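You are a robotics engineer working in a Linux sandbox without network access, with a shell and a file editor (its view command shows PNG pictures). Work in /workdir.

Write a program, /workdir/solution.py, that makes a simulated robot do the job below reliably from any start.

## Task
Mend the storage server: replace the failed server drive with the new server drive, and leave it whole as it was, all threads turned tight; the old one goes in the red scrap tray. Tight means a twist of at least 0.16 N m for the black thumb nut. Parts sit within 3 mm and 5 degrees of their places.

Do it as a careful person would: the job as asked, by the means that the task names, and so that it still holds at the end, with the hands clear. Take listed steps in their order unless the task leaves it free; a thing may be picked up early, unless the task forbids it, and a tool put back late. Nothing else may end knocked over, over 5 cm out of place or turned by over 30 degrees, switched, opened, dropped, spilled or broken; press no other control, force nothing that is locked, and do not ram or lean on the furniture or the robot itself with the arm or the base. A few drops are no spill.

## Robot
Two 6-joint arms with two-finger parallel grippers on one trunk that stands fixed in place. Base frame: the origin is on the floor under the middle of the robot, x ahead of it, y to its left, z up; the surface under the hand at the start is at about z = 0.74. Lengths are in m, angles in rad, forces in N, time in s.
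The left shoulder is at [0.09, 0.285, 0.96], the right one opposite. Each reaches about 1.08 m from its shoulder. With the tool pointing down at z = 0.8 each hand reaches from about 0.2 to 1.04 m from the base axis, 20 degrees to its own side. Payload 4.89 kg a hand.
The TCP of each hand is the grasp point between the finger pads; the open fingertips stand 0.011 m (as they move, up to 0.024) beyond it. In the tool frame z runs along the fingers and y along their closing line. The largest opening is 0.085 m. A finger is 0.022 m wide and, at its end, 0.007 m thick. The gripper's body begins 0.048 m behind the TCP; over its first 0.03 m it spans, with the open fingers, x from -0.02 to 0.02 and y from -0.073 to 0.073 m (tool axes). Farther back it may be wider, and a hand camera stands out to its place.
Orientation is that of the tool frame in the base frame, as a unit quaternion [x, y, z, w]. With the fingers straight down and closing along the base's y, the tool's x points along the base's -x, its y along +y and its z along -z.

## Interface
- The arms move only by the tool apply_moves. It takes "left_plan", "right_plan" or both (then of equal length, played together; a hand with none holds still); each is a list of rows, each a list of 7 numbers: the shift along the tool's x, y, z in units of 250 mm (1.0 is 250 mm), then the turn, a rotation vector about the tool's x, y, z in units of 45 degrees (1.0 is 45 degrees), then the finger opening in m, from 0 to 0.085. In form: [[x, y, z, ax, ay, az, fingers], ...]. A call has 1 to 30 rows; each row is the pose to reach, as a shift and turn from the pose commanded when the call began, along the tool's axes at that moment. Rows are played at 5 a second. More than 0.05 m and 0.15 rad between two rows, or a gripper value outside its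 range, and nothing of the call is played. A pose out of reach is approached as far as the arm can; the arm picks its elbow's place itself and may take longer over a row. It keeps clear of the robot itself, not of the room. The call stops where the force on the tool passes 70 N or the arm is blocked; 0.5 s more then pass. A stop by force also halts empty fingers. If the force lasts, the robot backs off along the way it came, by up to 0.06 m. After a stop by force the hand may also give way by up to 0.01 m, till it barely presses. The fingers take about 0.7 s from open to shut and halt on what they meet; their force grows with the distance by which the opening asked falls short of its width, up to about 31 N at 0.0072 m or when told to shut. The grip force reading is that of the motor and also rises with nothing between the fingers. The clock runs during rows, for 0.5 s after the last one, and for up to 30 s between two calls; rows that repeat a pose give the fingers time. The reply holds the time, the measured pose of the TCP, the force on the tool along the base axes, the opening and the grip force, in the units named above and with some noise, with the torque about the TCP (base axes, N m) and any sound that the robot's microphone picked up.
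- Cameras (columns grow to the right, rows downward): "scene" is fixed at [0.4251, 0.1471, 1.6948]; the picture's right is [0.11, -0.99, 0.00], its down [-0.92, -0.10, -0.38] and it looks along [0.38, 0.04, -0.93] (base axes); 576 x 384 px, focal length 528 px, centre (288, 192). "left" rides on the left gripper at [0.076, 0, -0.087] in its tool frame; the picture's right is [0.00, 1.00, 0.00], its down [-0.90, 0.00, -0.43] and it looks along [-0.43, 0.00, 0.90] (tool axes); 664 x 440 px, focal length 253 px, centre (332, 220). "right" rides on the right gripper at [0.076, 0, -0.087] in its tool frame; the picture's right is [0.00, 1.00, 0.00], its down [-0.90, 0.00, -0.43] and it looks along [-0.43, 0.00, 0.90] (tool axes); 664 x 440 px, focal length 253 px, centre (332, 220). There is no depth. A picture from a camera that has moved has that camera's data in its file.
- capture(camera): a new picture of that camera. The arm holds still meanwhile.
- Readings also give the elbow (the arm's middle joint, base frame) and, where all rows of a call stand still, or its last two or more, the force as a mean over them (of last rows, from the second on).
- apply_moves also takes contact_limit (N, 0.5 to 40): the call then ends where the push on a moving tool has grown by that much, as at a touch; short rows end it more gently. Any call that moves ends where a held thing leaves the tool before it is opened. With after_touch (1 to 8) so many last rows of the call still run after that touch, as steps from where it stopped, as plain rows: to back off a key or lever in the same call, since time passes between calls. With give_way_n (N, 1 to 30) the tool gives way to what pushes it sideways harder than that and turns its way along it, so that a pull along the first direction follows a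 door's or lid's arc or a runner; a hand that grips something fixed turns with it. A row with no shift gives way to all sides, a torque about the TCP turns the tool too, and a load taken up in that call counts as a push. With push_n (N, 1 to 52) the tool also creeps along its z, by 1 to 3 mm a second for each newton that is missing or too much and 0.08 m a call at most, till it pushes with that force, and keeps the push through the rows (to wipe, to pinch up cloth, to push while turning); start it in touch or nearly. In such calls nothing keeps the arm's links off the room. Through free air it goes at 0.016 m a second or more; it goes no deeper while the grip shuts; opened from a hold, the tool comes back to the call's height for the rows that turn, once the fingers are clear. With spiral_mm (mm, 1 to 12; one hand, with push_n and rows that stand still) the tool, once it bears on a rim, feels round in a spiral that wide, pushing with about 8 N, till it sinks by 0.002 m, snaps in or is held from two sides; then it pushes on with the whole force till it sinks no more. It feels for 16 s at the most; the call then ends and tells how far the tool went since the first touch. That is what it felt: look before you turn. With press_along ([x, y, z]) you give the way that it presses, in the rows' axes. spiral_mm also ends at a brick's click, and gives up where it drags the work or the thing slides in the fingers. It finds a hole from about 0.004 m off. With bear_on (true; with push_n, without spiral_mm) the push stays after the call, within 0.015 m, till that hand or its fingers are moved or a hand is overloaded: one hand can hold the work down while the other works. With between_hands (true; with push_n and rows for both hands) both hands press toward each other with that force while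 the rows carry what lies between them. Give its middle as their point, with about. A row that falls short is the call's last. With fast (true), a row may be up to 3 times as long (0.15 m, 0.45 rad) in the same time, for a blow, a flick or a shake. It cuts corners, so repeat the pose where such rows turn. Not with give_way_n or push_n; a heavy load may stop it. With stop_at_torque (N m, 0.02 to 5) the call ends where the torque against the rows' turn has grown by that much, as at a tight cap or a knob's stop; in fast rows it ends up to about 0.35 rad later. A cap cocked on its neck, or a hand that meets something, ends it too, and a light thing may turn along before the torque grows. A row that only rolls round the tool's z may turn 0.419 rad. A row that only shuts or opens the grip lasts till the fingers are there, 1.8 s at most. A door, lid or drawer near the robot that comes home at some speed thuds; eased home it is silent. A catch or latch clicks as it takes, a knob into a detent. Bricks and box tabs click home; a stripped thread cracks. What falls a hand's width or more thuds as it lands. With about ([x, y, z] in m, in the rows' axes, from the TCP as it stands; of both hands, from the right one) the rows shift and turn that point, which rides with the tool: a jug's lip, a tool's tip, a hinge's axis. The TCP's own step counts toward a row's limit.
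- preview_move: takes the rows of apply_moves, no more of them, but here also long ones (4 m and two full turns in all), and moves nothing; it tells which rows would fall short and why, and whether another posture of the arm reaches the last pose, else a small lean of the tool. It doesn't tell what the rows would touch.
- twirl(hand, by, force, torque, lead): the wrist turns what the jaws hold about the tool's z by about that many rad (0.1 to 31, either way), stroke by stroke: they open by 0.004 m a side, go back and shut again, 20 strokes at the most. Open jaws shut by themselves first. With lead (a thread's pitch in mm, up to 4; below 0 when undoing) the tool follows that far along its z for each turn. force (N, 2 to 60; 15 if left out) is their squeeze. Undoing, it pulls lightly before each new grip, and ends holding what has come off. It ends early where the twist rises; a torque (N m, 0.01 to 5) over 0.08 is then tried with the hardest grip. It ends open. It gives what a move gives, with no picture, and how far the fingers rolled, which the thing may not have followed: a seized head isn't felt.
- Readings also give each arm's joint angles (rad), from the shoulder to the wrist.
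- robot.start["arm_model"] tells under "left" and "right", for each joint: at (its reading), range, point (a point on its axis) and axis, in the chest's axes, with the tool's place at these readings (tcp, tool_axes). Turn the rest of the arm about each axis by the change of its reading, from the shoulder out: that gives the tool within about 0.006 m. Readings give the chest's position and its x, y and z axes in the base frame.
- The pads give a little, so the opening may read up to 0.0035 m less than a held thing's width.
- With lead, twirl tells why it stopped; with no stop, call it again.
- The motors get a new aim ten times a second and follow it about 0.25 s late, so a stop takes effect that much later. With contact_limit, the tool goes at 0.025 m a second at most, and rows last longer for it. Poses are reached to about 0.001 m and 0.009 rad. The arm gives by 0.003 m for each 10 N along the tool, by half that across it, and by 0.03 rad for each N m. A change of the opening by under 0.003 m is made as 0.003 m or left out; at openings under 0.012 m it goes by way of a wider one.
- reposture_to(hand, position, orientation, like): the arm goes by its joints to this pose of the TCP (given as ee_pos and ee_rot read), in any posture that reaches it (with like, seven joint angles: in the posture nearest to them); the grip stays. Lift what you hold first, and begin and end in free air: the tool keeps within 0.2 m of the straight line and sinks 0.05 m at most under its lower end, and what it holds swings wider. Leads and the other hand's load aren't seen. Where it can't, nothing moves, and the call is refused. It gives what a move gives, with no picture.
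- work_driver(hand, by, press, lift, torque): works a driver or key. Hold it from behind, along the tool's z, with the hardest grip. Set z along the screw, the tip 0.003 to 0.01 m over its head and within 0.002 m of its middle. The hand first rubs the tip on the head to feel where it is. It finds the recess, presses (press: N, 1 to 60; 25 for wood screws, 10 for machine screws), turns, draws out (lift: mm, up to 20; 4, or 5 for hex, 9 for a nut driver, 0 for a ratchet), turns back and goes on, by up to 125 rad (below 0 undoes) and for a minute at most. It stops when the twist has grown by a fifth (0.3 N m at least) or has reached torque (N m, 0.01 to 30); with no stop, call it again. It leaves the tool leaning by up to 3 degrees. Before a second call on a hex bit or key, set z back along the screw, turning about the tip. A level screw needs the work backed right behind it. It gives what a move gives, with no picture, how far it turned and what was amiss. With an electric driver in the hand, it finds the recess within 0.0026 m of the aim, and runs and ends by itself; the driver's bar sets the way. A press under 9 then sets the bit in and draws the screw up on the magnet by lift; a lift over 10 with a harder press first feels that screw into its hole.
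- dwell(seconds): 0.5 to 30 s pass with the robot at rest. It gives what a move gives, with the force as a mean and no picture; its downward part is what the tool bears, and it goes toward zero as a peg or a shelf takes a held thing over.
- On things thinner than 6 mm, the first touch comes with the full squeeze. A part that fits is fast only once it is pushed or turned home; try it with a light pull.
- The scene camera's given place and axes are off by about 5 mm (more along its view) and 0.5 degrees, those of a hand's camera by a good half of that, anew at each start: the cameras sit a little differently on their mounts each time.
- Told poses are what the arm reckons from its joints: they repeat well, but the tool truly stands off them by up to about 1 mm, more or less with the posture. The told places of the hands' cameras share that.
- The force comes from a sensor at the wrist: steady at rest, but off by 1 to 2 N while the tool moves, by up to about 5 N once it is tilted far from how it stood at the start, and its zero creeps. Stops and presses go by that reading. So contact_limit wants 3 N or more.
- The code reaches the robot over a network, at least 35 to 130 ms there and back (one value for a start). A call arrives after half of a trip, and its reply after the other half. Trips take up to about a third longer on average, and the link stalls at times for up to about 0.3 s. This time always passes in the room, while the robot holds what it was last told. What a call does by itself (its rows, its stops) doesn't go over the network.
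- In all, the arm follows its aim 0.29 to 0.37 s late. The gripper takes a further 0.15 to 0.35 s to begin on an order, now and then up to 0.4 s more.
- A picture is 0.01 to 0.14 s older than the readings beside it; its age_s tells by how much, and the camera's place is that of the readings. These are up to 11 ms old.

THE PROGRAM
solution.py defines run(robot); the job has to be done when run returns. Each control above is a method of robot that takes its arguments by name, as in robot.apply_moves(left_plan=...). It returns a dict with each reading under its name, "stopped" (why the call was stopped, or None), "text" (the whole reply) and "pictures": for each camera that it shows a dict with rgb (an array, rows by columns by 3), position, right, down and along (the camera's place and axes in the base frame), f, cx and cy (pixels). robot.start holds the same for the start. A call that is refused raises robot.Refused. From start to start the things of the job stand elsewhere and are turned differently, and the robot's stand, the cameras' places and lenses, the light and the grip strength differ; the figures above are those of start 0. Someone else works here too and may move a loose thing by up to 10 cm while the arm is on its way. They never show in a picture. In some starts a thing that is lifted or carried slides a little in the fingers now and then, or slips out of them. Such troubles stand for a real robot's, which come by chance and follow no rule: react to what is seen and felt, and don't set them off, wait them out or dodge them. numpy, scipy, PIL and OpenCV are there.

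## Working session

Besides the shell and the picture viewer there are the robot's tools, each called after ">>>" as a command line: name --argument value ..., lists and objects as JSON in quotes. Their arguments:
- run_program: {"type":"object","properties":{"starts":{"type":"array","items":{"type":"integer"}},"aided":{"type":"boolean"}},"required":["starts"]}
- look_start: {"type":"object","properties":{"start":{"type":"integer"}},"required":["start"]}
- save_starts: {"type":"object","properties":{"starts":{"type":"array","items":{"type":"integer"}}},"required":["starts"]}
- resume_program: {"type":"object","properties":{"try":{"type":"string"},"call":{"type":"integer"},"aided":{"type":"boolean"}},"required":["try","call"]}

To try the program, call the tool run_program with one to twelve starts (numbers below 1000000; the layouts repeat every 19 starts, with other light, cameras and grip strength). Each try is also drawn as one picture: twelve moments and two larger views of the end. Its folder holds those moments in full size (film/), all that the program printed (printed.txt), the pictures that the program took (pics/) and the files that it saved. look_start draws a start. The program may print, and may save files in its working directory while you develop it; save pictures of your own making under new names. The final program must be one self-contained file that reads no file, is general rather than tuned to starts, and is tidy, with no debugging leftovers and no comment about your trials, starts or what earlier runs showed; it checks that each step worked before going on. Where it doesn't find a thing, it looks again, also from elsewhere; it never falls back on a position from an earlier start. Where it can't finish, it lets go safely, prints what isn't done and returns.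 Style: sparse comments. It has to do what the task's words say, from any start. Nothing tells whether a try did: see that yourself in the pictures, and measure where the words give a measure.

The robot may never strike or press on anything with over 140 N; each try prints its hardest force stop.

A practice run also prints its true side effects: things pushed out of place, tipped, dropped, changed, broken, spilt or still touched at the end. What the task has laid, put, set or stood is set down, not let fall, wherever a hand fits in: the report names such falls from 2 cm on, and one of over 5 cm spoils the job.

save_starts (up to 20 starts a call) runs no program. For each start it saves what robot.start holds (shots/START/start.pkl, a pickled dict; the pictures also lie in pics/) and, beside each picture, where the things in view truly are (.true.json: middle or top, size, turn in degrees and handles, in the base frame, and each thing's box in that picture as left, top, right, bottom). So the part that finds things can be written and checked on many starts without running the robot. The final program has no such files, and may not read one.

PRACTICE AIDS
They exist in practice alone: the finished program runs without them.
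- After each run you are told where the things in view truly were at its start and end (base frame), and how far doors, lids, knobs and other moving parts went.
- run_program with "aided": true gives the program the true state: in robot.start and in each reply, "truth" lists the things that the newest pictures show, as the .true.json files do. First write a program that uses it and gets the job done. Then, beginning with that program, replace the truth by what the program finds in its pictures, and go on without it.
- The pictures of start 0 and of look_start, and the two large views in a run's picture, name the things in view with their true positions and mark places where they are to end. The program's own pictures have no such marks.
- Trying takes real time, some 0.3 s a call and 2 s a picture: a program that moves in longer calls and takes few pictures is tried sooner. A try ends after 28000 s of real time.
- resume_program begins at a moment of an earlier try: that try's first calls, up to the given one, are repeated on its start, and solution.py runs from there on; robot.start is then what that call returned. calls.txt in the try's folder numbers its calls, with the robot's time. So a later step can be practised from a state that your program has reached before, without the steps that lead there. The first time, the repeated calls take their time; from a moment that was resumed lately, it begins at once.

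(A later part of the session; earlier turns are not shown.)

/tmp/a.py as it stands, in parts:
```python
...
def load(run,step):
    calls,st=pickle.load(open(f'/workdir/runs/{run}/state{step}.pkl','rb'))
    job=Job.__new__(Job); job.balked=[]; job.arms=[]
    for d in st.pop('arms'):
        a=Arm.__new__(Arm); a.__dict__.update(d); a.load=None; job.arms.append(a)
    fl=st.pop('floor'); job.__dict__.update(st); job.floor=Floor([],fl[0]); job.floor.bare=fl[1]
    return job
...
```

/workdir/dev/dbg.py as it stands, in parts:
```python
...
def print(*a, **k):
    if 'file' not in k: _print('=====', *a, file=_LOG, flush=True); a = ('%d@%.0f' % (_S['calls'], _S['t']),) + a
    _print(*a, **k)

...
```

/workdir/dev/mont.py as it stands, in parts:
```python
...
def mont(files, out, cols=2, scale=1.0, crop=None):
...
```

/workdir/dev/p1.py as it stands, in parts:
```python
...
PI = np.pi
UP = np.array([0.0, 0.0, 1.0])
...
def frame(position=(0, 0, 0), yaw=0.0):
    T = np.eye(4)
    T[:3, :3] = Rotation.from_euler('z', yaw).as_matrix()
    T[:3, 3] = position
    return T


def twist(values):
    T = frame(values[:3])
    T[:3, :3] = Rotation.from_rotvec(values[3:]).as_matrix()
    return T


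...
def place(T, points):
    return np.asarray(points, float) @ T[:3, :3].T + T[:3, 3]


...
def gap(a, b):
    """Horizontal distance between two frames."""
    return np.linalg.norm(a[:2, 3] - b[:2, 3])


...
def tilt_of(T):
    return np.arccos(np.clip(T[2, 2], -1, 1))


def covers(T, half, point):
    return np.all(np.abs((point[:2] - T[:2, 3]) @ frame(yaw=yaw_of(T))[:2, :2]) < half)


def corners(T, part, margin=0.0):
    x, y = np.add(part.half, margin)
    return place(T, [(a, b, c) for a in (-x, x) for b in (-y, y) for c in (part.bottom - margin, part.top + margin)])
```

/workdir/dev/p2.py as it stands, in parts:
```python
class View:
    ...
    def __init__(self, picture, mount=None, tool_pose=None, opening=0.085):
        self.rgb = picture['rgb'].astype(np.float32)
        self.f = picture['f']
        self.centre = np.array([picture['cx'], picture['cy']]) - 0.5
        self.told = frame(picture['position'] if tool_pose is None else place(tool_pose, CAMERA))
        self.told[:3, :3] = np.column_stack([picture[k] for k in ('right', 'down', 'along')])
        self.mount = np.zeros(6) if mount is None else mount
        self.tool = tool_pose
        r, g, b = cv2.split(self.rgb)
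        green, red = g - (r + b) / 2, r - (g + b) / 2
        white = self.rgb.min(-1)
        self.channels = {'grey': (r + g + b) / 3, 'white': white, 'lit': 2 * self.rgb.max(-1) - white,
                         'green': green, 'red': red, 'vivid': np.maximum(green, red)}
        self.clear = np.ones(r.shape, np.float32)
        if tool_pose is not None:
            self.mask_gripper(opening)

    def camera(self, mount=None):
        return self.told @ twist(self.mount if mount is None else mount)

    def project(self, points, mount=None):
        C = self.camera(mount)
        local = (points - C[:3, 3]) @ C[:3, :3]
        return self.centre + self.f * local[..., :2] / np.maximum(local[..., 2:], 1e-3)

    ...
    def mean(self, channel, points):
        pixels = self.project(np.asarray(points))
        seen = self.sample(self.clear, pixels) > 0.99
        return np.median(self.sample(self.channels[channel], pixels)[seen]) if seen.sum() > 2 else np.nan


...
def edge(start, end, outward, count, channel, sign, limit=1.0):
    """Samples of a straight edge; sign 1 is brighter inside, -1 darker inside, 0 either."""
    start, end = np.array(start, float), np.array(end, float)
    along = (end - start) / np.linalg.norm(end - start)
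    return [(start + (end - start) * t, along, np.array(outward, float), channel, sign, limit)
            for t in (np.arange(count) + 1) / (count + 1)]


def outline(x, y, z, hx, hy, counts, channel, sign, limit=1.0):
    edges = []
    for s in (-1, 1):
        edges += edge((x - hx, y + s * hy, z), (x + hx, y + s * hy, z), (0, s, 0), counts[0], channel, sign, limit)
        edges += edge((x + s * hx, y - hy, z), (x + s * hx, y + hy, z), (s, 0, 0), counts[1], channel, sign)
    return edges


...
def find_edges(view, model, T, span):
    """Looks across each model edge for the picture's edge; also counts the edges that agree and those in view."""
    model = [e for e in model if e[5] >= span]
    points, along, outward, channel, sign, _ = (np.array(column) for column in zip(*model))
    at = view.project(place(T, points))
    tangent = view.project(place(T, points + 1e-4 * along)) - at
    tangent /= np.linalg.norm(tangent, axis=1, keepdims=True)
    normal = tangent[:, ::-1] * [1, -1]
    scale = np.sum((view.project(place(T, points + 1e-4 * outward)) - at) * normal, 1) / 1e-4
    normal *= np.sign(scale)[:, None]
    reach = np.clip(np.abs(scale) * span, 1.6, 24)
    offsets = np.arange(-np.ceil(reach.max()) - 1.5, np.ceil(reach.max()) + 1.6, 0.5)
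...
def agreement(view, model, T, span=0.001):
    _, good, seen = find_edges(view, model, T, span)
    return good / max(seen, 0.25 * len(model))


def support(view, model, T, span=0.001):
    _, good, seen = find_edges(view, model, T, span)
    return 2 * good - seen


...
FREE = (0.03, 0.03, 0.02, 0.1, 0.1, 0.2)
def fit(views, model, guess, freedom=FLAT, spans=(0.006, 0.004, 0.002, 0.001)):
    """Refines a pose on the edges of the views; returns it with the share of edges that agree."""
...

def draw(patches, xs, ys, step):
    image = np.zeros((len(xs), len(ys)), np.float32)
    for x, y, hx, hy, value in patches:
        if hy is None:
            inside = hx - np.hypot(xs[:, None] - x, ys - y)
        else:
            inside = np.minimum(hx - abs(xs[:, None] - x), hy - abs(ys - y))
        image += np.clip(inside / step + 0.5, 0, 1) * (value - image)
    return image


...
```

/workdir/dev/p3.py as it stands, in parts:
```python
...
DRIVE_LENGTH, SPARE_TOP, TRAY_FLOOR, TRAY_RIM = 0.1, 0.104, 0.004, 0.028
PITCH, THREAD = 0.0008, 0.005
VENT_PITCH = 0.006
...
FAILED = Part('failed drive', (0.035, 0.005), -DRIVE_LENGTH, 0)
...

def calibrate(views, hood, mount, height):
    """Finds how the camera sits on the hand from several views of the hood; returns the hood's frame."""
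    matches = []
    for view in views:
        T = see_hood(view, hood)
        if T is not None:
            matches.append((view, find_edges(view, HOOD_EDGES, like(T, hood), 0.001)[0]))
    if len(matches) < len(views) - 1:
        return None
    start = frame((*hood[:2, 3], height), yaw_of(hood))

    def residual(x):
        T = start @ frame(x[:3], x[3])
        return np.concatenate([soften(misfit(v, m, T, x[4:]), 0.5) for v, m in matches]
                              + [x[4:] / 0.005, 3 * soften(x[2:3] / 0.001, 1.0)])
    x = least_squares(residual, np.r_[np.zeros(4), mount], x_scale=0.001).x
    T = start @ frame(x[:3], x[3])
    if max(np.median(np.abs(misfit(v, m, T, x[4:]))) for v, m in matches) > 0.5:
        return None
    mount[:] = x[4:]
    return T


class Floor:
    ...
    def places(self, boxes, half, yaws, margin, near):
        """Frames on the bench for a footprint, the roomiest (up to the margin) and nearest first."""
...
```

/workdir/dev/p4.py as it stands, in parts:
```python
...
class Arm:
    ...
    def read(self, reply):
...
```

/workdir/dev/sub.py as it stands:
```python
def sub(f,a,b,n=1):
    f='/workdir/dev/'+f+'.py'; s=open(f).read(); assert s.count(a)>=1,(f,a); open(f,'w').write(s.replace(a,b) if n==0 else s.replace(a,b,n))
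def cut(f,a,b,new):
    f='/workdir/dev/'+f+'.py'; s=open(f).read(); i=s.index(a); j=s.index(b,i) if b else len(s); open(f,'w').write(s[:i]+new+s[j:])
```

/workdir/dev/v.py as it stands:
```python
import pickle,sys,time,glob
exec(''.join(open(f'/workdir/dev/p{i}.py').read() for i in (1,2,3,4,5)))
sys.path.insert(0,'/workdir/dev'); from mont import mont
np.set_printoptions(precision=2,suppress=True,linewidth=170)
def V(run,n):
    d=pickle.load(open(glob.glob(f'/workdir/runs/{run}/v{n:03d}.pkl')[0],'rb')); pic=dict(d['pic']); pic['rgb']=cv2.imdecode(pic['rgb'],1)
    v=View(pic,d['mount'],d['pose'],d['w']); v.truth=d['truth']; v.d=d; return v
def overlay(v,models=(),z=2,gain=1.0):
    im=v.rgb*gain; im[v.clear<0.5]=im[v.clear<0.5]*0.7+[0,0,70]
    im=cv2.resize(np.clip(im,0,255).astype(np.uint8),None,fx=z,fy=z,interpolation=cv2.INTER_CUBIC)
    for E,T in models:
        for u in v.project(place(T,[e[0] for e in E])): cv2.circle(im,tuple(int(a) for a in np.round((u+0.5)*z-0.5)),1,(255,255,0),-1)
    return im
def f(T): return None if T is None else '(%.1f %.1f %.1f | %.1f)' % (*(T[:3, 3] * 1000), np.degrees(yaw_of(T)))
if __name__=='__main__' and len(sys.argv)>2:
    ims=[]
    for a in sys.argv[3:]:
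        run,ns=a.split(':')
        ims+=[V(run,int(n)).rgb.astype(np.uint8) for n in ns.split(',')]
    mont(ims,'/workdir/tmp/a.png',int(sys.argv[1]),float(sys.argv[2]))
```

View /workdir/tmp/a.png

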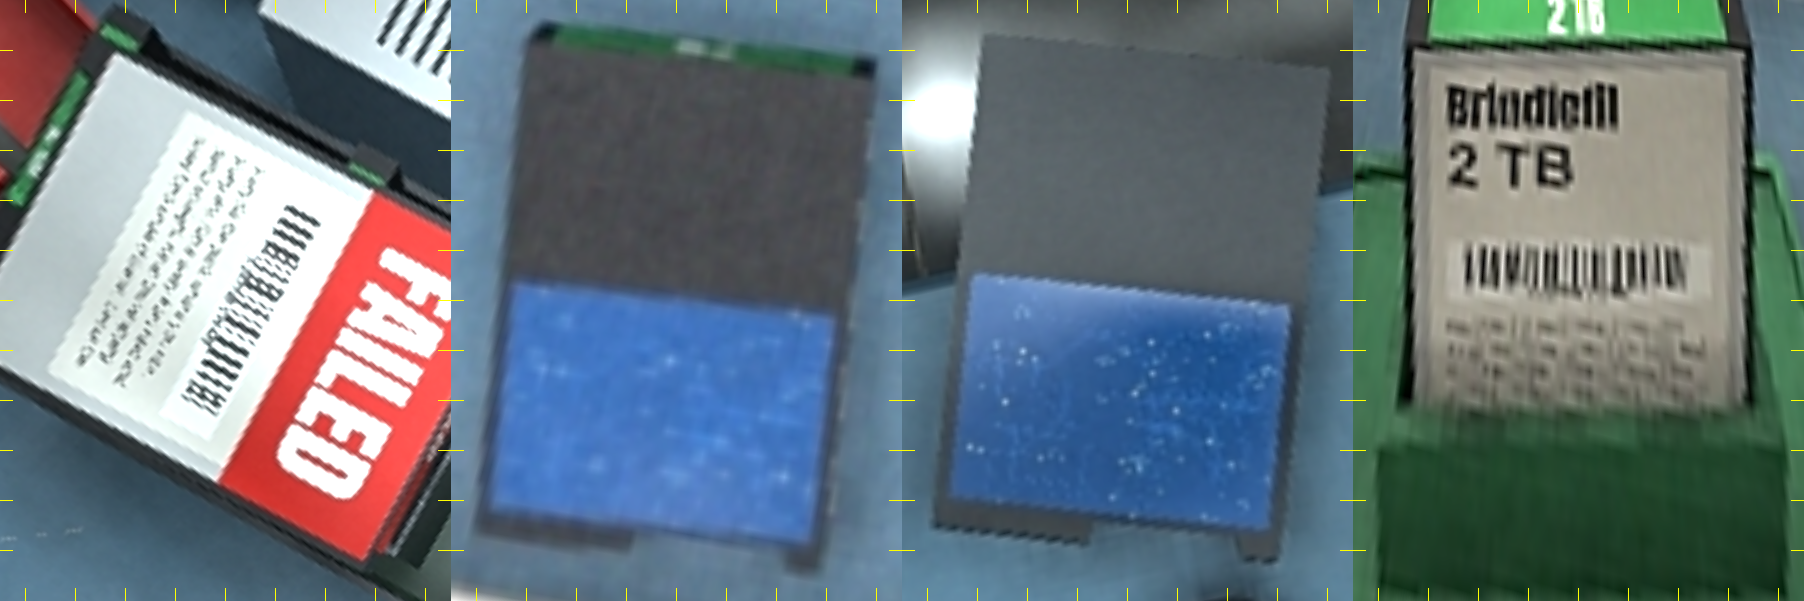

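```bash
cd /workdir/dev; python3 -c "import cv2;print(cv2.__version__, hasattr(cv2,'approxPolyN'))"; cat > /tmp/e.py <<'E'
from sub import *
sub('p2','''        white = self.rgb.min(-1)
        self.channels = {'grey': (r + g + b) / 3, 'white': white, 'lit': 2 * self.rgb.max(-1) - white,
                         'green': green, 'red': red, 'vivid': np.maximum(green, red)}
''','''        white, bright = self.rgb.min(-1), self.rgb.max(-1)
        self.channels = {'grey': (r + g + b) / 3, 'white': white, 'bright': bright, 'lit': 2 * bright - white,
                         'green': green, 'red': red, 'blue': -green - red, 'vivid': np.maximum(green, red)}
''')
sub('p2','''    model = [e for e in model if e[5] >= span]
''','''    model = [e for e in (model(view, T) if callable(model) else model) if e[5] >= span]
''')
sub('p2','''    return good / max(seen, 0.25 * len(model))
''','''    return good / max(seen, 0.25 * len(model(view, T) if callable(model) else model))
''')
sub('p2','''def draw(patches''','''def quadrilaterals(view, channel):
    """The corners, clockwise, of four-sided patches that stand out in a channel."""
    image = cv2.resize(view.channels[channel], None, fx=2, fy=2, interpolation=cv2.INTER_CUBIC)
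    found = []
    for level in 12 * 1.17 ** np.arange(19):
        for contour in cv2.findContours(np.uint8(image > level), cv2.RETR_LIST, cv2.CHAIN_APPROX_SIMPLE)[0]:
            area = -cv2.contourArea(contour, oriented=True)
            if area > 500:
                quad = cv2.approxPolyDP(cv2.convexHull(contour), 0.13 * np.sqrt(area), True)
                if len(quad) == 4 and 0.85 < area / cv2.contourArea(quad) < 1.3:
                    quad = quad[:, 0] / 2 - 0.25
                    if all(np.abs(np.sort(quad, 0) - np.sort(other, 0)).max() > 1.5 for other in found):
                        found.append(quad)
    return found


def rectangles(view, quad, half):
    """The frames at which a rectangle of this half size would look like the quadrilateral."""
    points = np.array([(-1, -1, 0), (-1, 1, 0), (1, 1, 0), (1, -1, 0)]) * (*half, 0)
    lens = np.array([[view.f, 0, view.centre[0]], [0, view.f, view.centre[1]], [0, 0, 1]])
    for k in range(4):
        _, turns, shifts, errors = cv2.solvePnPGeneric(points, np.roll(quad, k, 0), lens, None, flags=cv2.SOLVEPNP_IPPE)
        for turn, shift, error in zip(turns, shifts, np.ravel(errors)):
            if error < 2.5:
                yield view.camera() @ twist(np.r_[shift[:, 0], turn[:, 0]])


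def draw(patches''')
sub('p3','''def calibrate(views''','''def drive_marks(colour):
    """Strip, label and circuit board, as (frame on the drive, half size, channel). The label faces -y."""
    return [(frame(), (0.0302, 0.0042), colour),
            (twist([0, -0.0047, -0.047, PI / 2, 0, 0]), (0.033, 0.046), 'bright'),
            (twist([0, 0.0047, -0.0715, -PI / 2, 0, 0]), (0.032, 0.0225), 'blue')]


def drive_edges(colour, view, T):
    """What a camera sees of a drive: the marks turned towards it, and the silhouette."""
    eye = place(np.linalg.inv(T), view.camera()[:3, 3])
    model = []
    for mark, half, channel in drive_marks(colour):
        if place(np.linalg.inv(mark), eye)[2] > 0.2 * np.linalg.norm(eye):
            model += [(place(mark, point), mark[:3, :3] @ along, mark[:3, :3] @ outward, *rest)
                      for point, along, outward, *rest in outline(0, 0, 0, *half, (6, 1 + int(140 * half[1])), channel, 1)]
    size = np.diag(DRIVE_SIZE) / 2
    for axis, i, j in product(range(3), (-1, 1), (-1, 1)):
        a, b = i * size[axis - 1], j * size[axis - 2]
        middle = DRIVE_MIDDLE + a + b
        if (eye - middle) @ a * ((eye - middle) @ b) < 0:
            model += edge(middle - size[axis], middle + size[axis], 0.7 * np.sign(a + b),
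                          1 + int(70 * DRIVE_SIZE[axis]), 'lit', -1)
    return model


def loose_drive(views, colour, plausible):
    """A drive with a strip of this colour, however it lies."""
    model = partial(drive_edges, colour)
    starts = [T @ np.linalg.inv(mark) for view in views for mark, half, channel in drive_marks(colour)
              for quad in quadrilaterals(view, channel) for T in rectangles(view, quad, half)]

    def backing(T, span):
        return sum(len(find_edges(view, model, T, span)[0][0]) for view in views)
    starts = sorted(filter(plausible, starts), key=lambda T: -backing(T, 0.003))
    fits = [fit(views, model, T, FREE, (0.008, 0.005, 0.003, 0.002, 0.001)) for T in starts[:20]]
    return starts, sorted([(sum(support(view, model, T) for view in views), share, T) for T, share in fits if plausible(T)], key=lambda m: -m[0])


def calibrate(views''')
sub('p3','''PITCH, THREAD =''','''DRIVE_SIZE, DRIVE_MIDDLE = (0.07, 0.0094, DRIVE_LENGTH), -UP * DRIVE_LENGTH / 2
PITCH, THREAD =''')
E
PYTHONPATH=. python3 /tmp/e.py; cd ..; cat > dev/t20.py <<'E'
exec(open('/workdir/dev/v.py').read().split("if __name__")[0])
D=pickle.load(open('tmp/drops.pkl','rb'))
sel=[int(a) for a in sys.argv[1:]] or range(len(D))
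for i in sel:
    run,ns,name,t=D[i]; views=[V(run,n) for n in ns]; c=np.array(t['centre'])
    srv=[x for v in views for x in v.truth if x['name']=='storage server'][0]
    S=frame((*srv['centre'][:2],0.858),np.radians(srv['yaw']+90))
    def plausible(T):
        low=corners(T,FAILED)[:,2].min(); m=place(T,DRIVE_MIDDLE)
        inbay=covers(S,(0.01,0.055),m) and abs(m[2]-0.8)<0.01
        return 0.72<low<0.88 and not inbay and gap(T,S)<0.45
    t0=time.time(); starts,fits=loose_drive(views,'red' if 'failed' in name else 'green',plausible)
    d=[np.linalg.norm(place(T,DRIVE_MIDDLE)-c) for T in starts]
    good=[k for k,x in enumerate(d) if x<0.015]
    print(i,name[:6],'tilt',t['tilt'],'starts',len(starts),'good ranks',good[:6],'%.0fs'%(time.time()-t0))
    shown=[]
    for s,sh,T in fits:
        if any(np.abs(T-o).max()<0.03 and gap(T,o)<0.003 for o in shown): continue
        shown.append(T)
        print('     %4d %.2f err %5.1f tilt %5.1f ynorm %s'%(s,sh,1000*np.linalg.norm(place(T,DRIVE_MIDDLE)-c),np.degrees(tilt_of(T)),T[:3,1]))
        if len(shown)==3: break
E
python3 dev/t20.py
```

```text
4.12.0 True
0 failed tilt 0 starts 65 good ranks [0, 4] 3s
       74 0.68 err   0.9 tilt   0.0 ynorm [ 1.   -0.01  0.  ]
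       40 0.64 err   2.6 tilt 179.2 ynorm [ 1.   -0.    0.02]
      -48 0.28 err 234.5 tilt  93.4 ynorm [ 0.04 -0.12 -0.99]
1 server tilt 71 starts 136 good ranks [0] 3s
       40 0.56 err   1.4 tilt  70.3 ynorm [0.08 0.99 0.15]
      -41 0.32 err  42.4 tilt 110.0 ynorm [0.06 0.99 0.14]
      -76 0.29 err 162.7 tilt  81.8 ynorm [ 0.16 -0.97 -0.16]
2 failed tilt 90 starts 26 good ranks [] 3s
      -21 0.25 err 412.4 tilt 161.7 ynorm [0.12 0.95 0.28]
      -35 0.21 err 413.4 tilt  17.4 ynorm [0.12 0.96 0.27]
      -36 0.23 err 438.5 tilt  81.8 ynorm [-0.28  0.95 -0.15]
3 server tilt 0 starts 178 good ranks [0, 1, 2, 3, 4, 7] 4s
       58 0.65 err   0.9 tilt   0.0 ynorm [-0.05  1.    0.  ]
       54 0.64 err   2.7 tilt   2.5 ynorm [-0.05  1.    0.04]
       20 0.58 err   2.7 tilt   2.5 ynorm [ 0.06 -1.   -0.05]
4 failed tilt 0 starts 102 good ranks [] 4s
      -97 0.21 err  60.2 tilt  96.4 ynorm [-0.72 -0.38 -0.58]
     -114 0.21 err  40.0 tilt  38.1 ynorm [0.61 0.65 0.45]
     -118 0.22 err  17.2 tilt  10.6 ynorm [0.48 0.86 0.18]
5 server tilt 0 starts 254 good ranks [] 4s
     -112 0.28 err  16.8 tilt  19.4 ynorm [0.35 0.88 0.32]
     -119 0.15 err 100.8 tilt  99.4 ynorm [-0.71  0.01 -0.7 ]
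     -122 0.25 err  28.9 tilt  33.1 ynorm [-0.36 -0.78 -0.51]
6 failed tilt 90 starts 42 good ranks [] 3s
      -18 0.28 err 419.9 tilt 161.3 ynorm [0.14 0.94 0.31]
      -29 0.25 err 414.0 tilt 162.7 ynorm [0.09 0.95 0.3 ]
      -33 0.26 err 438.5 tilt 154.9 ynorm [0.18 0.89 0.41]
7 server tilt 90 starts 151 good ranks [6] 4s
       67 0.72 err   1.9 tilt  89.6 ynorm [-0.02  1.   -0.01]
      -38 0.33 err 232.0 tilt 105.4 ynorm [ 0.12 -0.24 -0.96]
      -96 0.18 err 178.0 tilt 127.0 ynorm [-0.02 -0.6  -0.8 ]
8 failed tilt 142 starts 102 good ranks [0, 1, 2, 5, 8, 9] 2s
      110 0.83 err   1.7 tilt 142.9 ynorm [-0.8  -0.06  0.6 ]
       71 0.71 err   2.4 tilt 138.9 ynorm [-0.75 -0.06  0.66]
       25 0.58 err  40.9 tilt  38.8 ynorm [-0.78 -0.05  0.63]
9 server tilt 112 starts 217 good ranks [0, 1, 2, 3, 4, 5] 3s
       61 0.67 err   1.5 tilt 110.4 ynorm [ 0.18 -0.3  -0.94]
       30 0.57 err   4.5 tilt  69.0 ynorm [ 0.18 -0.31 -0.93]
       10 0.53 err   3.4 tilt 115.1 ynorm [ 0.27 -0.33 -0.9 ]
10 failed tilt 0 starts 118 good ranks [] 3s
        8 0.42 err 201.1 tilt 166.5 ynorm [0.02 0.97 0.23]
       -9 0.36 err 201.7 tilt  12.7 ynorm [0.01 0.98 0.22]
      -35 0.32 err 251.1 tilt 100.7 ynorm [-0.38  0.07 -0.92]
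11 server tilt 0 starts 234 good ranks [0, 13] 4s
       90 0.70 err   0.5 tilt   0.7 ynorm [-0.26  0.97 -0.  ]
      -54 0.33 err   7.0 tilt   5.5 ynorm [-0.25  0.96 -0.1 ]
     -120 0.23 err  94.4 tilt  20.0 ynorm [ 0.93 -0.36  0.04]
12 failed tilt 7 starts 142 good ranks [8, 15, 19, 43] 4s
      -22 0.33 err 215.4 tilt  19.1 ynorm [0.03 0.95 0.33]
     -115 0.17 err  75.6 tilt 111.6 ynorm [ 0.8   0.03 -0.59]
     -120 0.19 err  34.6 tilt  39.2 ynorm [0.38 0.69 0.61]
13 server tilt 90 starts 192 good ranks [0, 26] 4s
       61 0.52 err   1.2 tilt  89.7 ynorm [0.51 0.86 0.  ]
     -104 0.26 err 196.5 tilt  13.2 ynorm [-0.38 -0.9  -0.23]
     -110 0.18 err 253.5 tilt  63.3 ynorm [0.56 0.81 0.2 ]
14 failed tilt 46 starts 80 good ranks [2, 5, 7, 8, 10, 26] 3s
       11 0.43 err 176.1 tilt 165.6 ynorm [0.05 0.97 0.25]
       -2 0.39 err 185.0 tilt 158.8 ynorm [0.03 0.93 0.36]
      -36 0.31 err 204.7 tilt  17.4 ynorm [0.03 0.95 0.3 ]
15 server tilt 90 starts 224 good ranks [0, 1, 7, 12] 3s
      106 0.81 err   1.0 tilt  90.8 ynorm [-0.02 -0.    1.  ]
       38 0.60 err  41.8 tilt  89.7 ynorm [-0.01 -0.    1.  ]
       22 0.54 err  41.9 tilt  86.8 ynorm [-0.05  0.01  1.  ]
16 failed tilt 90 starts 67 good ranks [0, 1, 2, 3, 4, 5] 2s
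       81 0.70 err   0.6 tilt  90.1 ynorm [ 0. -0. -1.]
       47 0.61 err   5.6 tilt  89.8 ynorm [ 0.01 -0.   -1.  ]
        8 0.39 err 164.3 tilt 166.7 ynorm [0.07 0.97 0.23]
17 server tilt 10 starts 71 good ranks [] 3s
       29 0.58 err  66.5 tilt  83.8 ynorm [-0.03  0.11 -0.99]
       13 0.56 err  71.0 tilt  96.2 ynorm [-0.03  0.11 -0.99]
      -83 0.25 err 268.4 tilt  98.2 ynorm [-0.16 -0.03 -0.99]
18 failed tilt 68 starts 42 good ranks [7, 9] 3s
      -23 0.41 err  11.5 tilt  76.5 ynorm [-1.   -0.02 -0.02]
      -25 0.42 err  10.2 tilt  75.4 ynorm [1.   0.02 0.02]
      -25 0.22 err 411.1 tilt  82.2 ynorm [-0.5   0.86 -0.07]
19 server tilt 113 starts 191 good ranks [0, 1, 2, 3, 4, 7] 3s
       88 0.73 err   0.8 tilt 113.8 ynorm [ 0.13 -0.4   0.91]
       28 0.56 err   0.5 tilt 113.1 ynorm [-0.16  0.38 -0.91]
       20 0.55 err  41.8 tilt  68.5 ynorm [ 0.12 -0.36  0.93]
20 failed tilt 0 starts 178 good ranks [] 3s
     -100 0.23 err  21.0 tilt  97.6 ynorm [-0.12  0.76 -0.64]
     -118 0.22 err  55.1 tilt  41.6 ynorm [-0.24  0.92 -0.31]
     -120 0.19 err  21.4 tilt  96.3 ynorm [ 0.02  0.76 -0.65]
21 server tilt 90 starts 264 good ranks [0, 1, 2, 3, 7] 3s
      123 0.76 err   1.4 tilt  89.3 ynorm [0.01 0.   1.  ]
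       26 0.57 err  43.4 tilt  89.4 ynorm [-0.01 -0.01  1.  ]
     -120 0.23 err 178.9 tilt  39.0 ynorm [ 0.   -0.78 -0.62]
```

```bash
cd /workdir; cat > /tmp/t.py <<'E'
exec(open('/workdir/dev/v.py').read().split("if __name__")[0])
D=pickle.load(open('tmp/drops.pkl','rb'))
ims=[]; rng=np.random.default_rng(0); TR={}
for i in (2,5,12,14,18):
    run,ns,name,t=D[i]; views=[V(run,n) for n in ns]; c=np.array(t['centre']); col='red' if 'failed' in name else 'green'
    model=partial(drive_edges,col); S=[]
    for a in np.radians(np.arange(0,360,6)):
        for b in np.radians(np.arange(0,360,6)):
            T=frame(c,a)@twist([0,0,0,np.radians(t['tilt']),0,0])@frame(yaw=b)@frame(-DRIVE_MIDDLE)
            if abs(corners(T,FAILED)[:,2].min()-t['foot_top_z'][0])<0.006:
                S.append((sum(support(v,model,T,0.003) for v in views),T))
    S.sort(key=lambda m:-m[0])
    F=[fit(views,model,T,FREE,(0.005,0.003,0.002,0.001)) for _,T in S[:25]]
    F=sorted([(sum(support(v,model,T) for v in views),sh,T) for T,sh in F],key=lambda m:-m[0])
    s,sh,T=F[0]; print(i,len(S),s,'%.2f'%sh,[find_edges(v,model,T,0.001)[1:] for v in views],1000*np.linalg.norm(place(T,DRIVE_MIDDLE)-c))
    for v in views:
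        im=overlay(v,[(model(v,T),T)],z=2,gain=1.4)
        for _,_,ch in drive_marks(col):
            for q in quadrilaterals(v,ch): cv2.polylines(im,[np.int32(q*2+0.5)],True,{'bright':(255,0,255),'blue':(0,255,255)}.get(ch,(0,255,0)),1)
        u=v.project(c)*2; ims.append(cv2.getRectSubPix(im,(380,300),tuple(float(a) for a in u)))
mont(ims,'tmp/a.png',4,1.0)
E
time python3 /tmp/t.py
```

```text
2 1800 42 0.60 [(np.int64(10), np.int64(28)), (np.int64(19), np.int64(28)), (np.int64(40), np.int64(54)), (np.int64(34), np.int64(54))] 1.0674006270138487
5 3600 8 0.51 [(np.int64(39), np.int64(68)), (np.int64(41), np.int64(68)), (np.int64(13), np.int64(26)), (np.int64(23), np.int64(62))] 1.2762383301463822
12 3600 -36 0.44 [(np.int64(23), np.int64(68)), (np.int64(33), np.int64(68)), (np.int64(14), np.int64(26)), (np.int64(24), np.int64(62))] 0.719166829071808
14 2040 19 0.45 [(np.int64(29), np.int64(48)), (np.int64(48), np.int64(68)), (np.int64(0), np.int64(19)), (np.int64(31), np.int64(62))] 0.8532319955554658
18 1800 45 0.65 [(np.int64(25), np.int64(42)), (np.int64(34), np.int64(49)), (np.int64(16), np.int64(28)), (np.int64(21), np.int64(28))] 1.4341914181100526
real	1m3.520s
user	1m3.646s
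sys	0m0.300s
```

View /workdir/tmp/a.png

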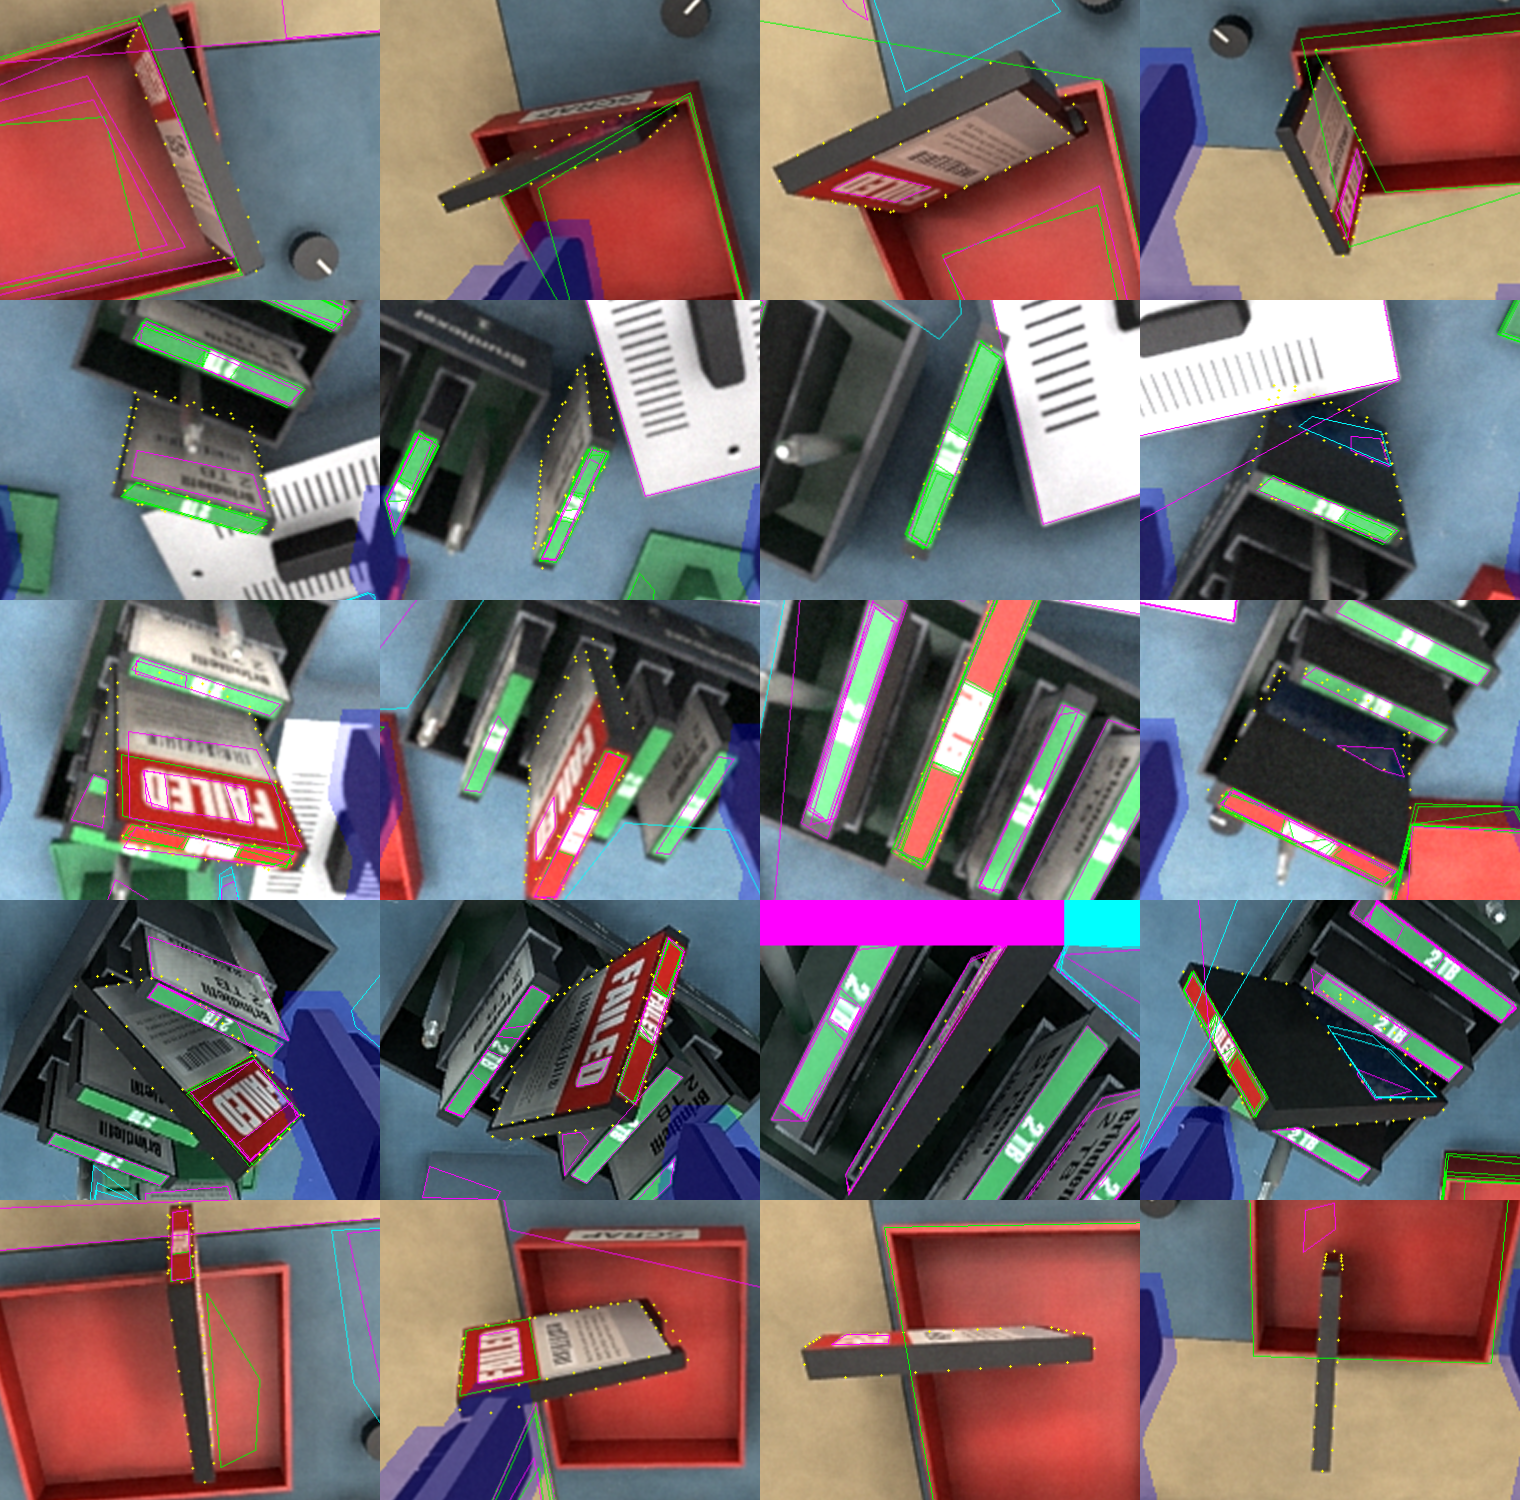

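```bash
cd /workdir/dev; cat > /tmp/e.py <<'E'
from sub import *
sub('p2','''0.85 < area / cv2.contourArea(quad) < 1.3:''','''0.72 < area / cv2.contourArea(quad) < 1.3:''')
cut('p2','def rectangles(','def draw(patches','''def rectangles(view, quad, half):
    """The frames at which a rectangle of this half size would look like the quadrilateral; also level ones."""
    points = np.array([(-1, -1, 0), (-1, 1, 0), (1, 1, 0), (1, -1, 0)]) * (*half, 0)
    C = view.camera()
    for k in range(4):
        pixels = (np.roll(quad, k, 0) - view.centre) / view.f
        _, turns, shifts, errors = cv2.solvePnPGeneric(points, pixels, np.eye(3), None, flags=cv2.SOLVEPNP_IPPE)
        for turn, shift, error in zip(turns, shifts, np.ravel(errors)):
            if error * view.f < 2.5:
                yield C @ twist(np.r_[shift[:, 0], turn[:, 0]])
        rays = np.c_[pixels, np.ones(4)] @ C[:3, :3].T
        rays /= -rays[:, 2:]
        seen, true = (rays - rays.mean(0))[:, :2] @ (1, 1j), points[:, :2] @ (1, 1j)
        ratio = np.vdot(true, seen) / np.vdot(true, true)
        if np.abs(seen / ratio - true).max() < 0.004:
            yield frame(C[:3, 3] + rays.mean(0) / abs(ratio), np.angle(ratio))


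''')
cut('p3','def drive_marks(','def drive_edges(','''def drive_marks(colour):
    """Strip, circuit board and label, as (frame on the drive, half size, channel). The label faces -y."""
    label = [(-0.0175, 0.0165, 'red'), (-0.0635, 0.0295, 'white')] if colour == 'red' else [(-0.047, 0.046, 'white')]
    return [(frame(), (0.0302, 0.0042), colour), (twist([0, 0.0047, -0.0715, -PI / 2, 0, 0]), (0.032, 0.0225), 'blue'),
            *((twist([0, -0.0047, z, PI / 2, 0, 0]), (0.033, half), channel) for z, half, channel in label)]


''')
cut('p3','def loose_drive(','def calibrate(views','''def loose_drive(views, colour, plausible):
    """A drive with a strip of this colour, however it lies; plausible(frame, tolerance) rules out places."""
    model = partial(drive_edges, colour)
    marks = drive_marks(colour)
    starts = [T @ np.linalg.inv(mark) for view in views for mark, half, channel in marks + [(*marks[0][:2], 'lit')]
              for quad in quadrilaterals(view, channel) for T in rectangles(view, quad, half)]

    def backing(T, span):
        found = [find_edges(view, model, T, span) for view in views]
        return sum((len(match[0]) + good) / 2 - 0.36 * seen for match, good, seen in found)
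    starts = sorted((T for T in starts if plausible(T, 0.02)), key=lambda T: -backing(T, 0.004))
    fits = [fit(views, model, T, FREE, (0.012, 0.008, 0.005, 0.003, 0.002, 0.001)) for T in starts[:40]]
    return starts, sorted([(backing(T,0.001), share, T) for T, share in fits if plausible(T, 0.004)], key=lambda m: -m[0])


''')
sub('p2','''        white, bright = self.rgb.min(-1), self.rgb.max(-1)
        self.channels = {'grey': (r + g + b) / 3, 'white': white, 'bright': bright, 'lit': 2 * bright - white,
''','''        white = self.rgb.min(-1)
        self.channels = {'grey': (r + g + b) / 3, 'white': white, 'lit': 2 * self.rgb.max(-1) - white,
''')
E
PYTHONPATH=. python3 /tmp/e.py; cd ..; sed -i 's/def plausible(T):/def plausible(T,tol):/; s/return 0.72<low<0.88/return 0.74-tol<low<(0.865 if covers(S,(0.1,0.13),m) else 0.77)+tol/' dev/t20.py; (python3 dev/t20.py 0 1 2 3 4 5 6 7 8 9 10 > /tmp/o1 & python3 dev/t20.py 11 12 13 14 15 16 17 18 19 20 21 > /tmp/o2; wait); cat /tmp/o1 /tmp/o2
```

```text
0 failed tilt 0 starts 214 good ranks [0, 1, 2, 3, 4, 5] 7s
       83 0.70 err   0.7 tilt   0.3 ynorm [ 1.   -0.01  0.  ]
       56 0.63 err   1.2 tilt   0.3 ynorm [-1.    0.01 -0.01]
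       39 0.49 err   5.7 tilt   4.6 ynorm [ 1.   -0.02  0.07]
1 server tilt 71 starts 226 good ranks [0] 7s
       49 0.56 err   1.4 tilt  70.3 ynorm [0.08 0.99 0.15]
        2 0.12 err 388.4 tilt 146.8 ynorm [ 0.67 -0.62 -0.4 ]
        0 0.00 err 438.9 tilt  52.9 ynorm [ 0.63 -0.14  0.76]
2 failed tilt 90 starts 203 good ranks [0, 1, 2, 62, 174, 177] 8s
       78 0.66 err   1.1 tilt  90.2 ynorm [-0.93 -0.34 -0.16]
       41 0.43 err   3.0 tilt  86.1 ynorm [-0.93 -0.36 -0.09]
        9 0.33 err  28.3 tilt  89.6 ynorm [-0.93 -0.34 -0.16]
3 server tilt 0 starts 314 good ranks [0, 1, 2, 3, 4, 5] 7s
       68 0.63 err   2.5 tilt   2.4 ynorm [-0.05  1.    0.04]
       67 0.60 err   1.3 tilt   2.0 ynorm [-0.05  1.   -0.04]
       65 0.65 err   0.9 tilt   0.3 ynorm [-0.05  1.    0.  ]
4 failed tilt 0 starts 364 good ranks [49, 55, 133, 173] 8s
        6 0.17 err 307.2 tilt  25.2 ynorm [-0.26  0.93 -0.26]
        5 0.17 err 304.9 tilt  23.9 ynorm [ 0.02  0.94 -0.35]
        5 0.20 err 306.8 tilt  55.5 ynorm [ 0.82 -0.17 -0.54]
5 server tilt 0 starts 398 good ranks [0, 1, 2, 3, 4, 5] 7s
       59 0.56 err   1.2 tilt   0.4 ynorm [ 0.37  0.93 -0.  ]
       17 0.40 err   1.4 tilt   1.2 ynorm [-0.37 -0.93 -0.02]
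        4 0.33 err  12.6 tilt  14.7 ynorm [0.36 0.9  0.25]
6 failed tilt 90 starts 241 good ranks [0, 1, 3, 5, 14, 16] 6s
       64 0.54 err   1.5 tilt  90.7 ynorm [-0.01  0.   -1.  ]
       14 0.36 err 452.3 tilt  54.3 ynorm [-0.29  0.55 -0.78]
       11 0.30 err 413.7 tilt 172.9 ynorm [ 0.06  0.99 -0.12]
7 server tilt 90 starts 243 good ranks [2] 8s
       70 0.72 err   1.9 tilt  89.6 ynorm [-0.02  1.   -0.01]
       -1 0.32 err 236.5 tilt 114.1 ynorm [-0.11 -0.44 -0.89]
       -7 0.17 err 234.8 tilt 135.5 ynorm [0.24 0.74 0.63]
8 failed tilt 142 starts 269 good ranks [0, 1, 2, 6, 7, 9] 7s
       85 0.83 err   1.7 tilt 142.9 ynorm [-0.8  -0.06  0.6 ]
       36 0.58 err  40.9 tilt  38.8 ynorm [-0.78 -0.05  0.63]
       35 0.56 err  40.7 tilt  41.5 ynorm [-0.75 -0.05  0.66]
9 server tilt 112 starts 343 good ranks [0, 1, 2, 3, 4] 7s
       69 0.67 err   1.5 tilt 110.4 ynorm [ 0.18 -0.3  -0.94]
       58 0.57 err   4.5 tilt  69.0 ynorm [ 0.18 -0.31 -0.93]
        7 0.34 err 282.2 tilt  81.5 ynorm [-0.67  0.08 -0.74]
10 failed tilt 0 starts 329 good ranks [67, 95, 109, 112, 125, 160] 8s
       21 0.42 err 204.5 tilt   2.3 ynorm [0.1  0.99 0.04]
       20 0.45 err 200.5 tilt  10.1 ynorm [0.   0.98 0.18]
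       19 0.39 err 212.5 tilt  11.3 ynorm [ 0.14  0.97 -0.17]
11 server tilt 0 starts 356 good ranks [0, 1, 2, 3, 4, 5] 7s
       81 0.71 err   0.5 tilt   0.3 ynorm [-0.26  0.97 -0.  ]
       48 0.58 err   0.6 tilt   0.4 ynorm [ 0.26 -0.97 -0.  ]
        4 0.12 err 377.0 tilt  82.7 ynorm [ 0.47 -0.53  0.7 ]
12 failed tilt 7 starts 329 good ranks [1, 4, 6, 8, 11, 12] 8s
       51 0.48 err   0.5 tilt   6.6 ynorm [ 0.4   0.92 -0.01]
       30 0.48 err 206.0 tilt   4.4 ynorm [-0.    1.   -0.07]
       22 0.39 err 211.6 tilt 178.5 ynorm [0.01 1.   0.02]
13 server tilt 90 starts 319 good ranks [0, 1] 8s
       64 0.52 err   1.3 tilt  89.7 ynorm [ 0.52  0.86 -0.  ]
       27 0.36 err   1.0 tilt  89.3 ynorm [-0.51 -0.86  0.01]
        4 0.22 err  28.1 tilt 161.0 ynorm [0.72 0.64 0.27]
14 failed tilt 46 starts 327 good ranks [0, 7, 11, 26, 30, 33] 8s
       60 0.48 err   0.9 tilt  45.5 ynorm [ 0.54  0.84 -0.  ]
       31 0.45 err 179.4 tilt  16.8 ynorm [ 0.01  0.96 -0.29]
       24 0.48 err 187.9 tilt  36.4 ynorm [ 0.05  0.8  -0.59]
15 server tilt 90 starts 358 good ranks [0, 1, 2, 3, 8, 10] 7s
       80 0.81 err   1.1 tilt  90.8 ynorm [-0.02 -0.01  1.  ]
       47 0.61 err  41.8 tilt  89.7 ynorm [-0.01 -0.    1.  ]
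       16 0.39 err 362.2 tilt 121.6 ynorm [-0.03  0.55  0.84]
16 failed tilt 90 starts 274 good ranks [0, 1, 2, 3, 4, 5] 6s
      107 0.74 err   0.6 tilt  90.0 ynorm [ 0.01  0.   -1.  ]
       29 0.44 err 165.5 tilt 176.0 ynorm [ 0.03  1.   -0.07]
       22 0.42 err  27.4 tilt  89.9 ynorm [ 0. -0. -1.]
17 server tilt 10 starts 120 good ranks [] 7s
       48 0.58 err  66.5 tilt  83.8 ynorm [-0.03  0.11 -0.99]
       40 0.56 err  71.0 tilt  96.2 ynorm [-0.03  0.11 -0.99]
        8 0.30 err  92.3 tilt  90.4 ynorm [ 0.28  0.09 -0.95]
18 failed tilt 68 starts 226 good ranks [0, 1, 2, 6, 19, 24] 7s
       63 0.63 err   1.5 tilt  68.1 ynorm [ 1.  0. -0.]
       20 0.42 err   5.6 tilt  78.0 ynorm [-1.   -0.01 -0.01]
       15 0.30 err 387.2 tilt   4.6 ynorm [-0.34  0.94 -0.06]
19 server tilt 113 starts 264 good ranks [0, 1, 2, 3, 5, 7] 7s
       86 0.72 err   0.8 tilt 113.8 ynorm [ 0.13 -0.4   0.91]
       43 0.55 err  41.8 tilt  68.5 ynorm [ 0.12 -0.36  0.93]
        9 0.23 err 304.3 tilt  53.5 ynorm [-0.    0.61  0.79]
20 failed tilt 0 starts 451 good ranks [35, 45, 230, 231] 9s
       32 0.45 err 238.2 tilt   1.1 ynorm [-0.04  1.   -0.02]
       18 0.32 err 237.1 tilt 175.6 ynorm [-0.04  1.   -0.07]
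       16 0.24 err 333.4 tilt 120.7 ynorm [-0.02  0.65  0.76]
21 server tilt 90 starts 360 good ranks [0, 1, 2, 3, 4, 5] 7s
      109 0.76 err   1.4 tilt  89.3 ynorm [0.01 0.   1.  ]
       51 0.57 err  43.5 tilt  88.9 ynorm [-0.02 -0.01  1.  ]
        4 0.15 err 359.9 tilt 130.5 ynorm [0.08 0.65 0.76]
```

```bash
cd /workdir; cat > /tmp/t.py <<'E'
exec(open('/workdir/dev/v.py').read().split("if __name__")[0])
names={}
for run,n in (('033_start81',1),('033_start81',2),('033_start81',58),('033_start81',60),('033_start81',61)):
    for t in V(run,n).truth:
        names[t['name']]=(np.round(t.get('centre',t.get('top',[0])),3),t.get('foot_top_z'))
for k,v in names.items(): print(k,v)
ims=[V('033_start81',n).rgb.astype(np.uint8) for n in (1,61)]
for n in (1,61): v=V('033_start81',n); print(v.camera())
mont(ims,'tmp/a.png',2,1.4)
E
python3 /tmp/t.py
```

```text
storage server (array([0.79, 0.  , 0.8 ]), [0.74, 0.868])
server hood (array([ 0.66, -0.01,  0.77]), [0.74, 0.808])
server drive (array([ 0.8 , -0.04,  0.8 ]), [0.75, 0.85])
black thumb nut (array([ 0.71, -0.13,  0.75]), [0.74, 0.758])
red scrap tray (array([ 0.84, -0.17,  0.74]), None)
socket frame (array([0.64, 0.31, 0.75]), [0.748, 0.755])
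tall thumb nut (array([0.76, 0.28, 0.76]), [0.744, 0.782])
blue heat sink (array([0.71, 0.31, 0.75]), [0.744, 0.76])
processor (array([0.64, 0.39, 0.76]), [0.753, 0.758])
gold heat sink (array([0.7 , 0.39, 0.76]), [0.744, 0.768])
failed server drive (array([ 0.84, -0.17,  0.75]), [0.744, 0.753])
drive holder (array([0.81, 0.17, 0.76]), [0.74, 0.774])
server leaflet (array([1.06, 0.05, 0.87]), [0.74, 1.005])
[[ 0.    0.9   0.43  0.52]
 [ 1.   -0.   -0.    0.2 ]
 [-0.    0.43 -0.9   1.24]
 [ 0.    0.    0.    1.  ]]
[[-0.    0.9   0.43  0.81]
 [ 1.   -0.    0.01  0.17]
 [ 0.    0.43 -0.9   1.1 ]
 [ 0.    0.    0.    1.  ]]
```

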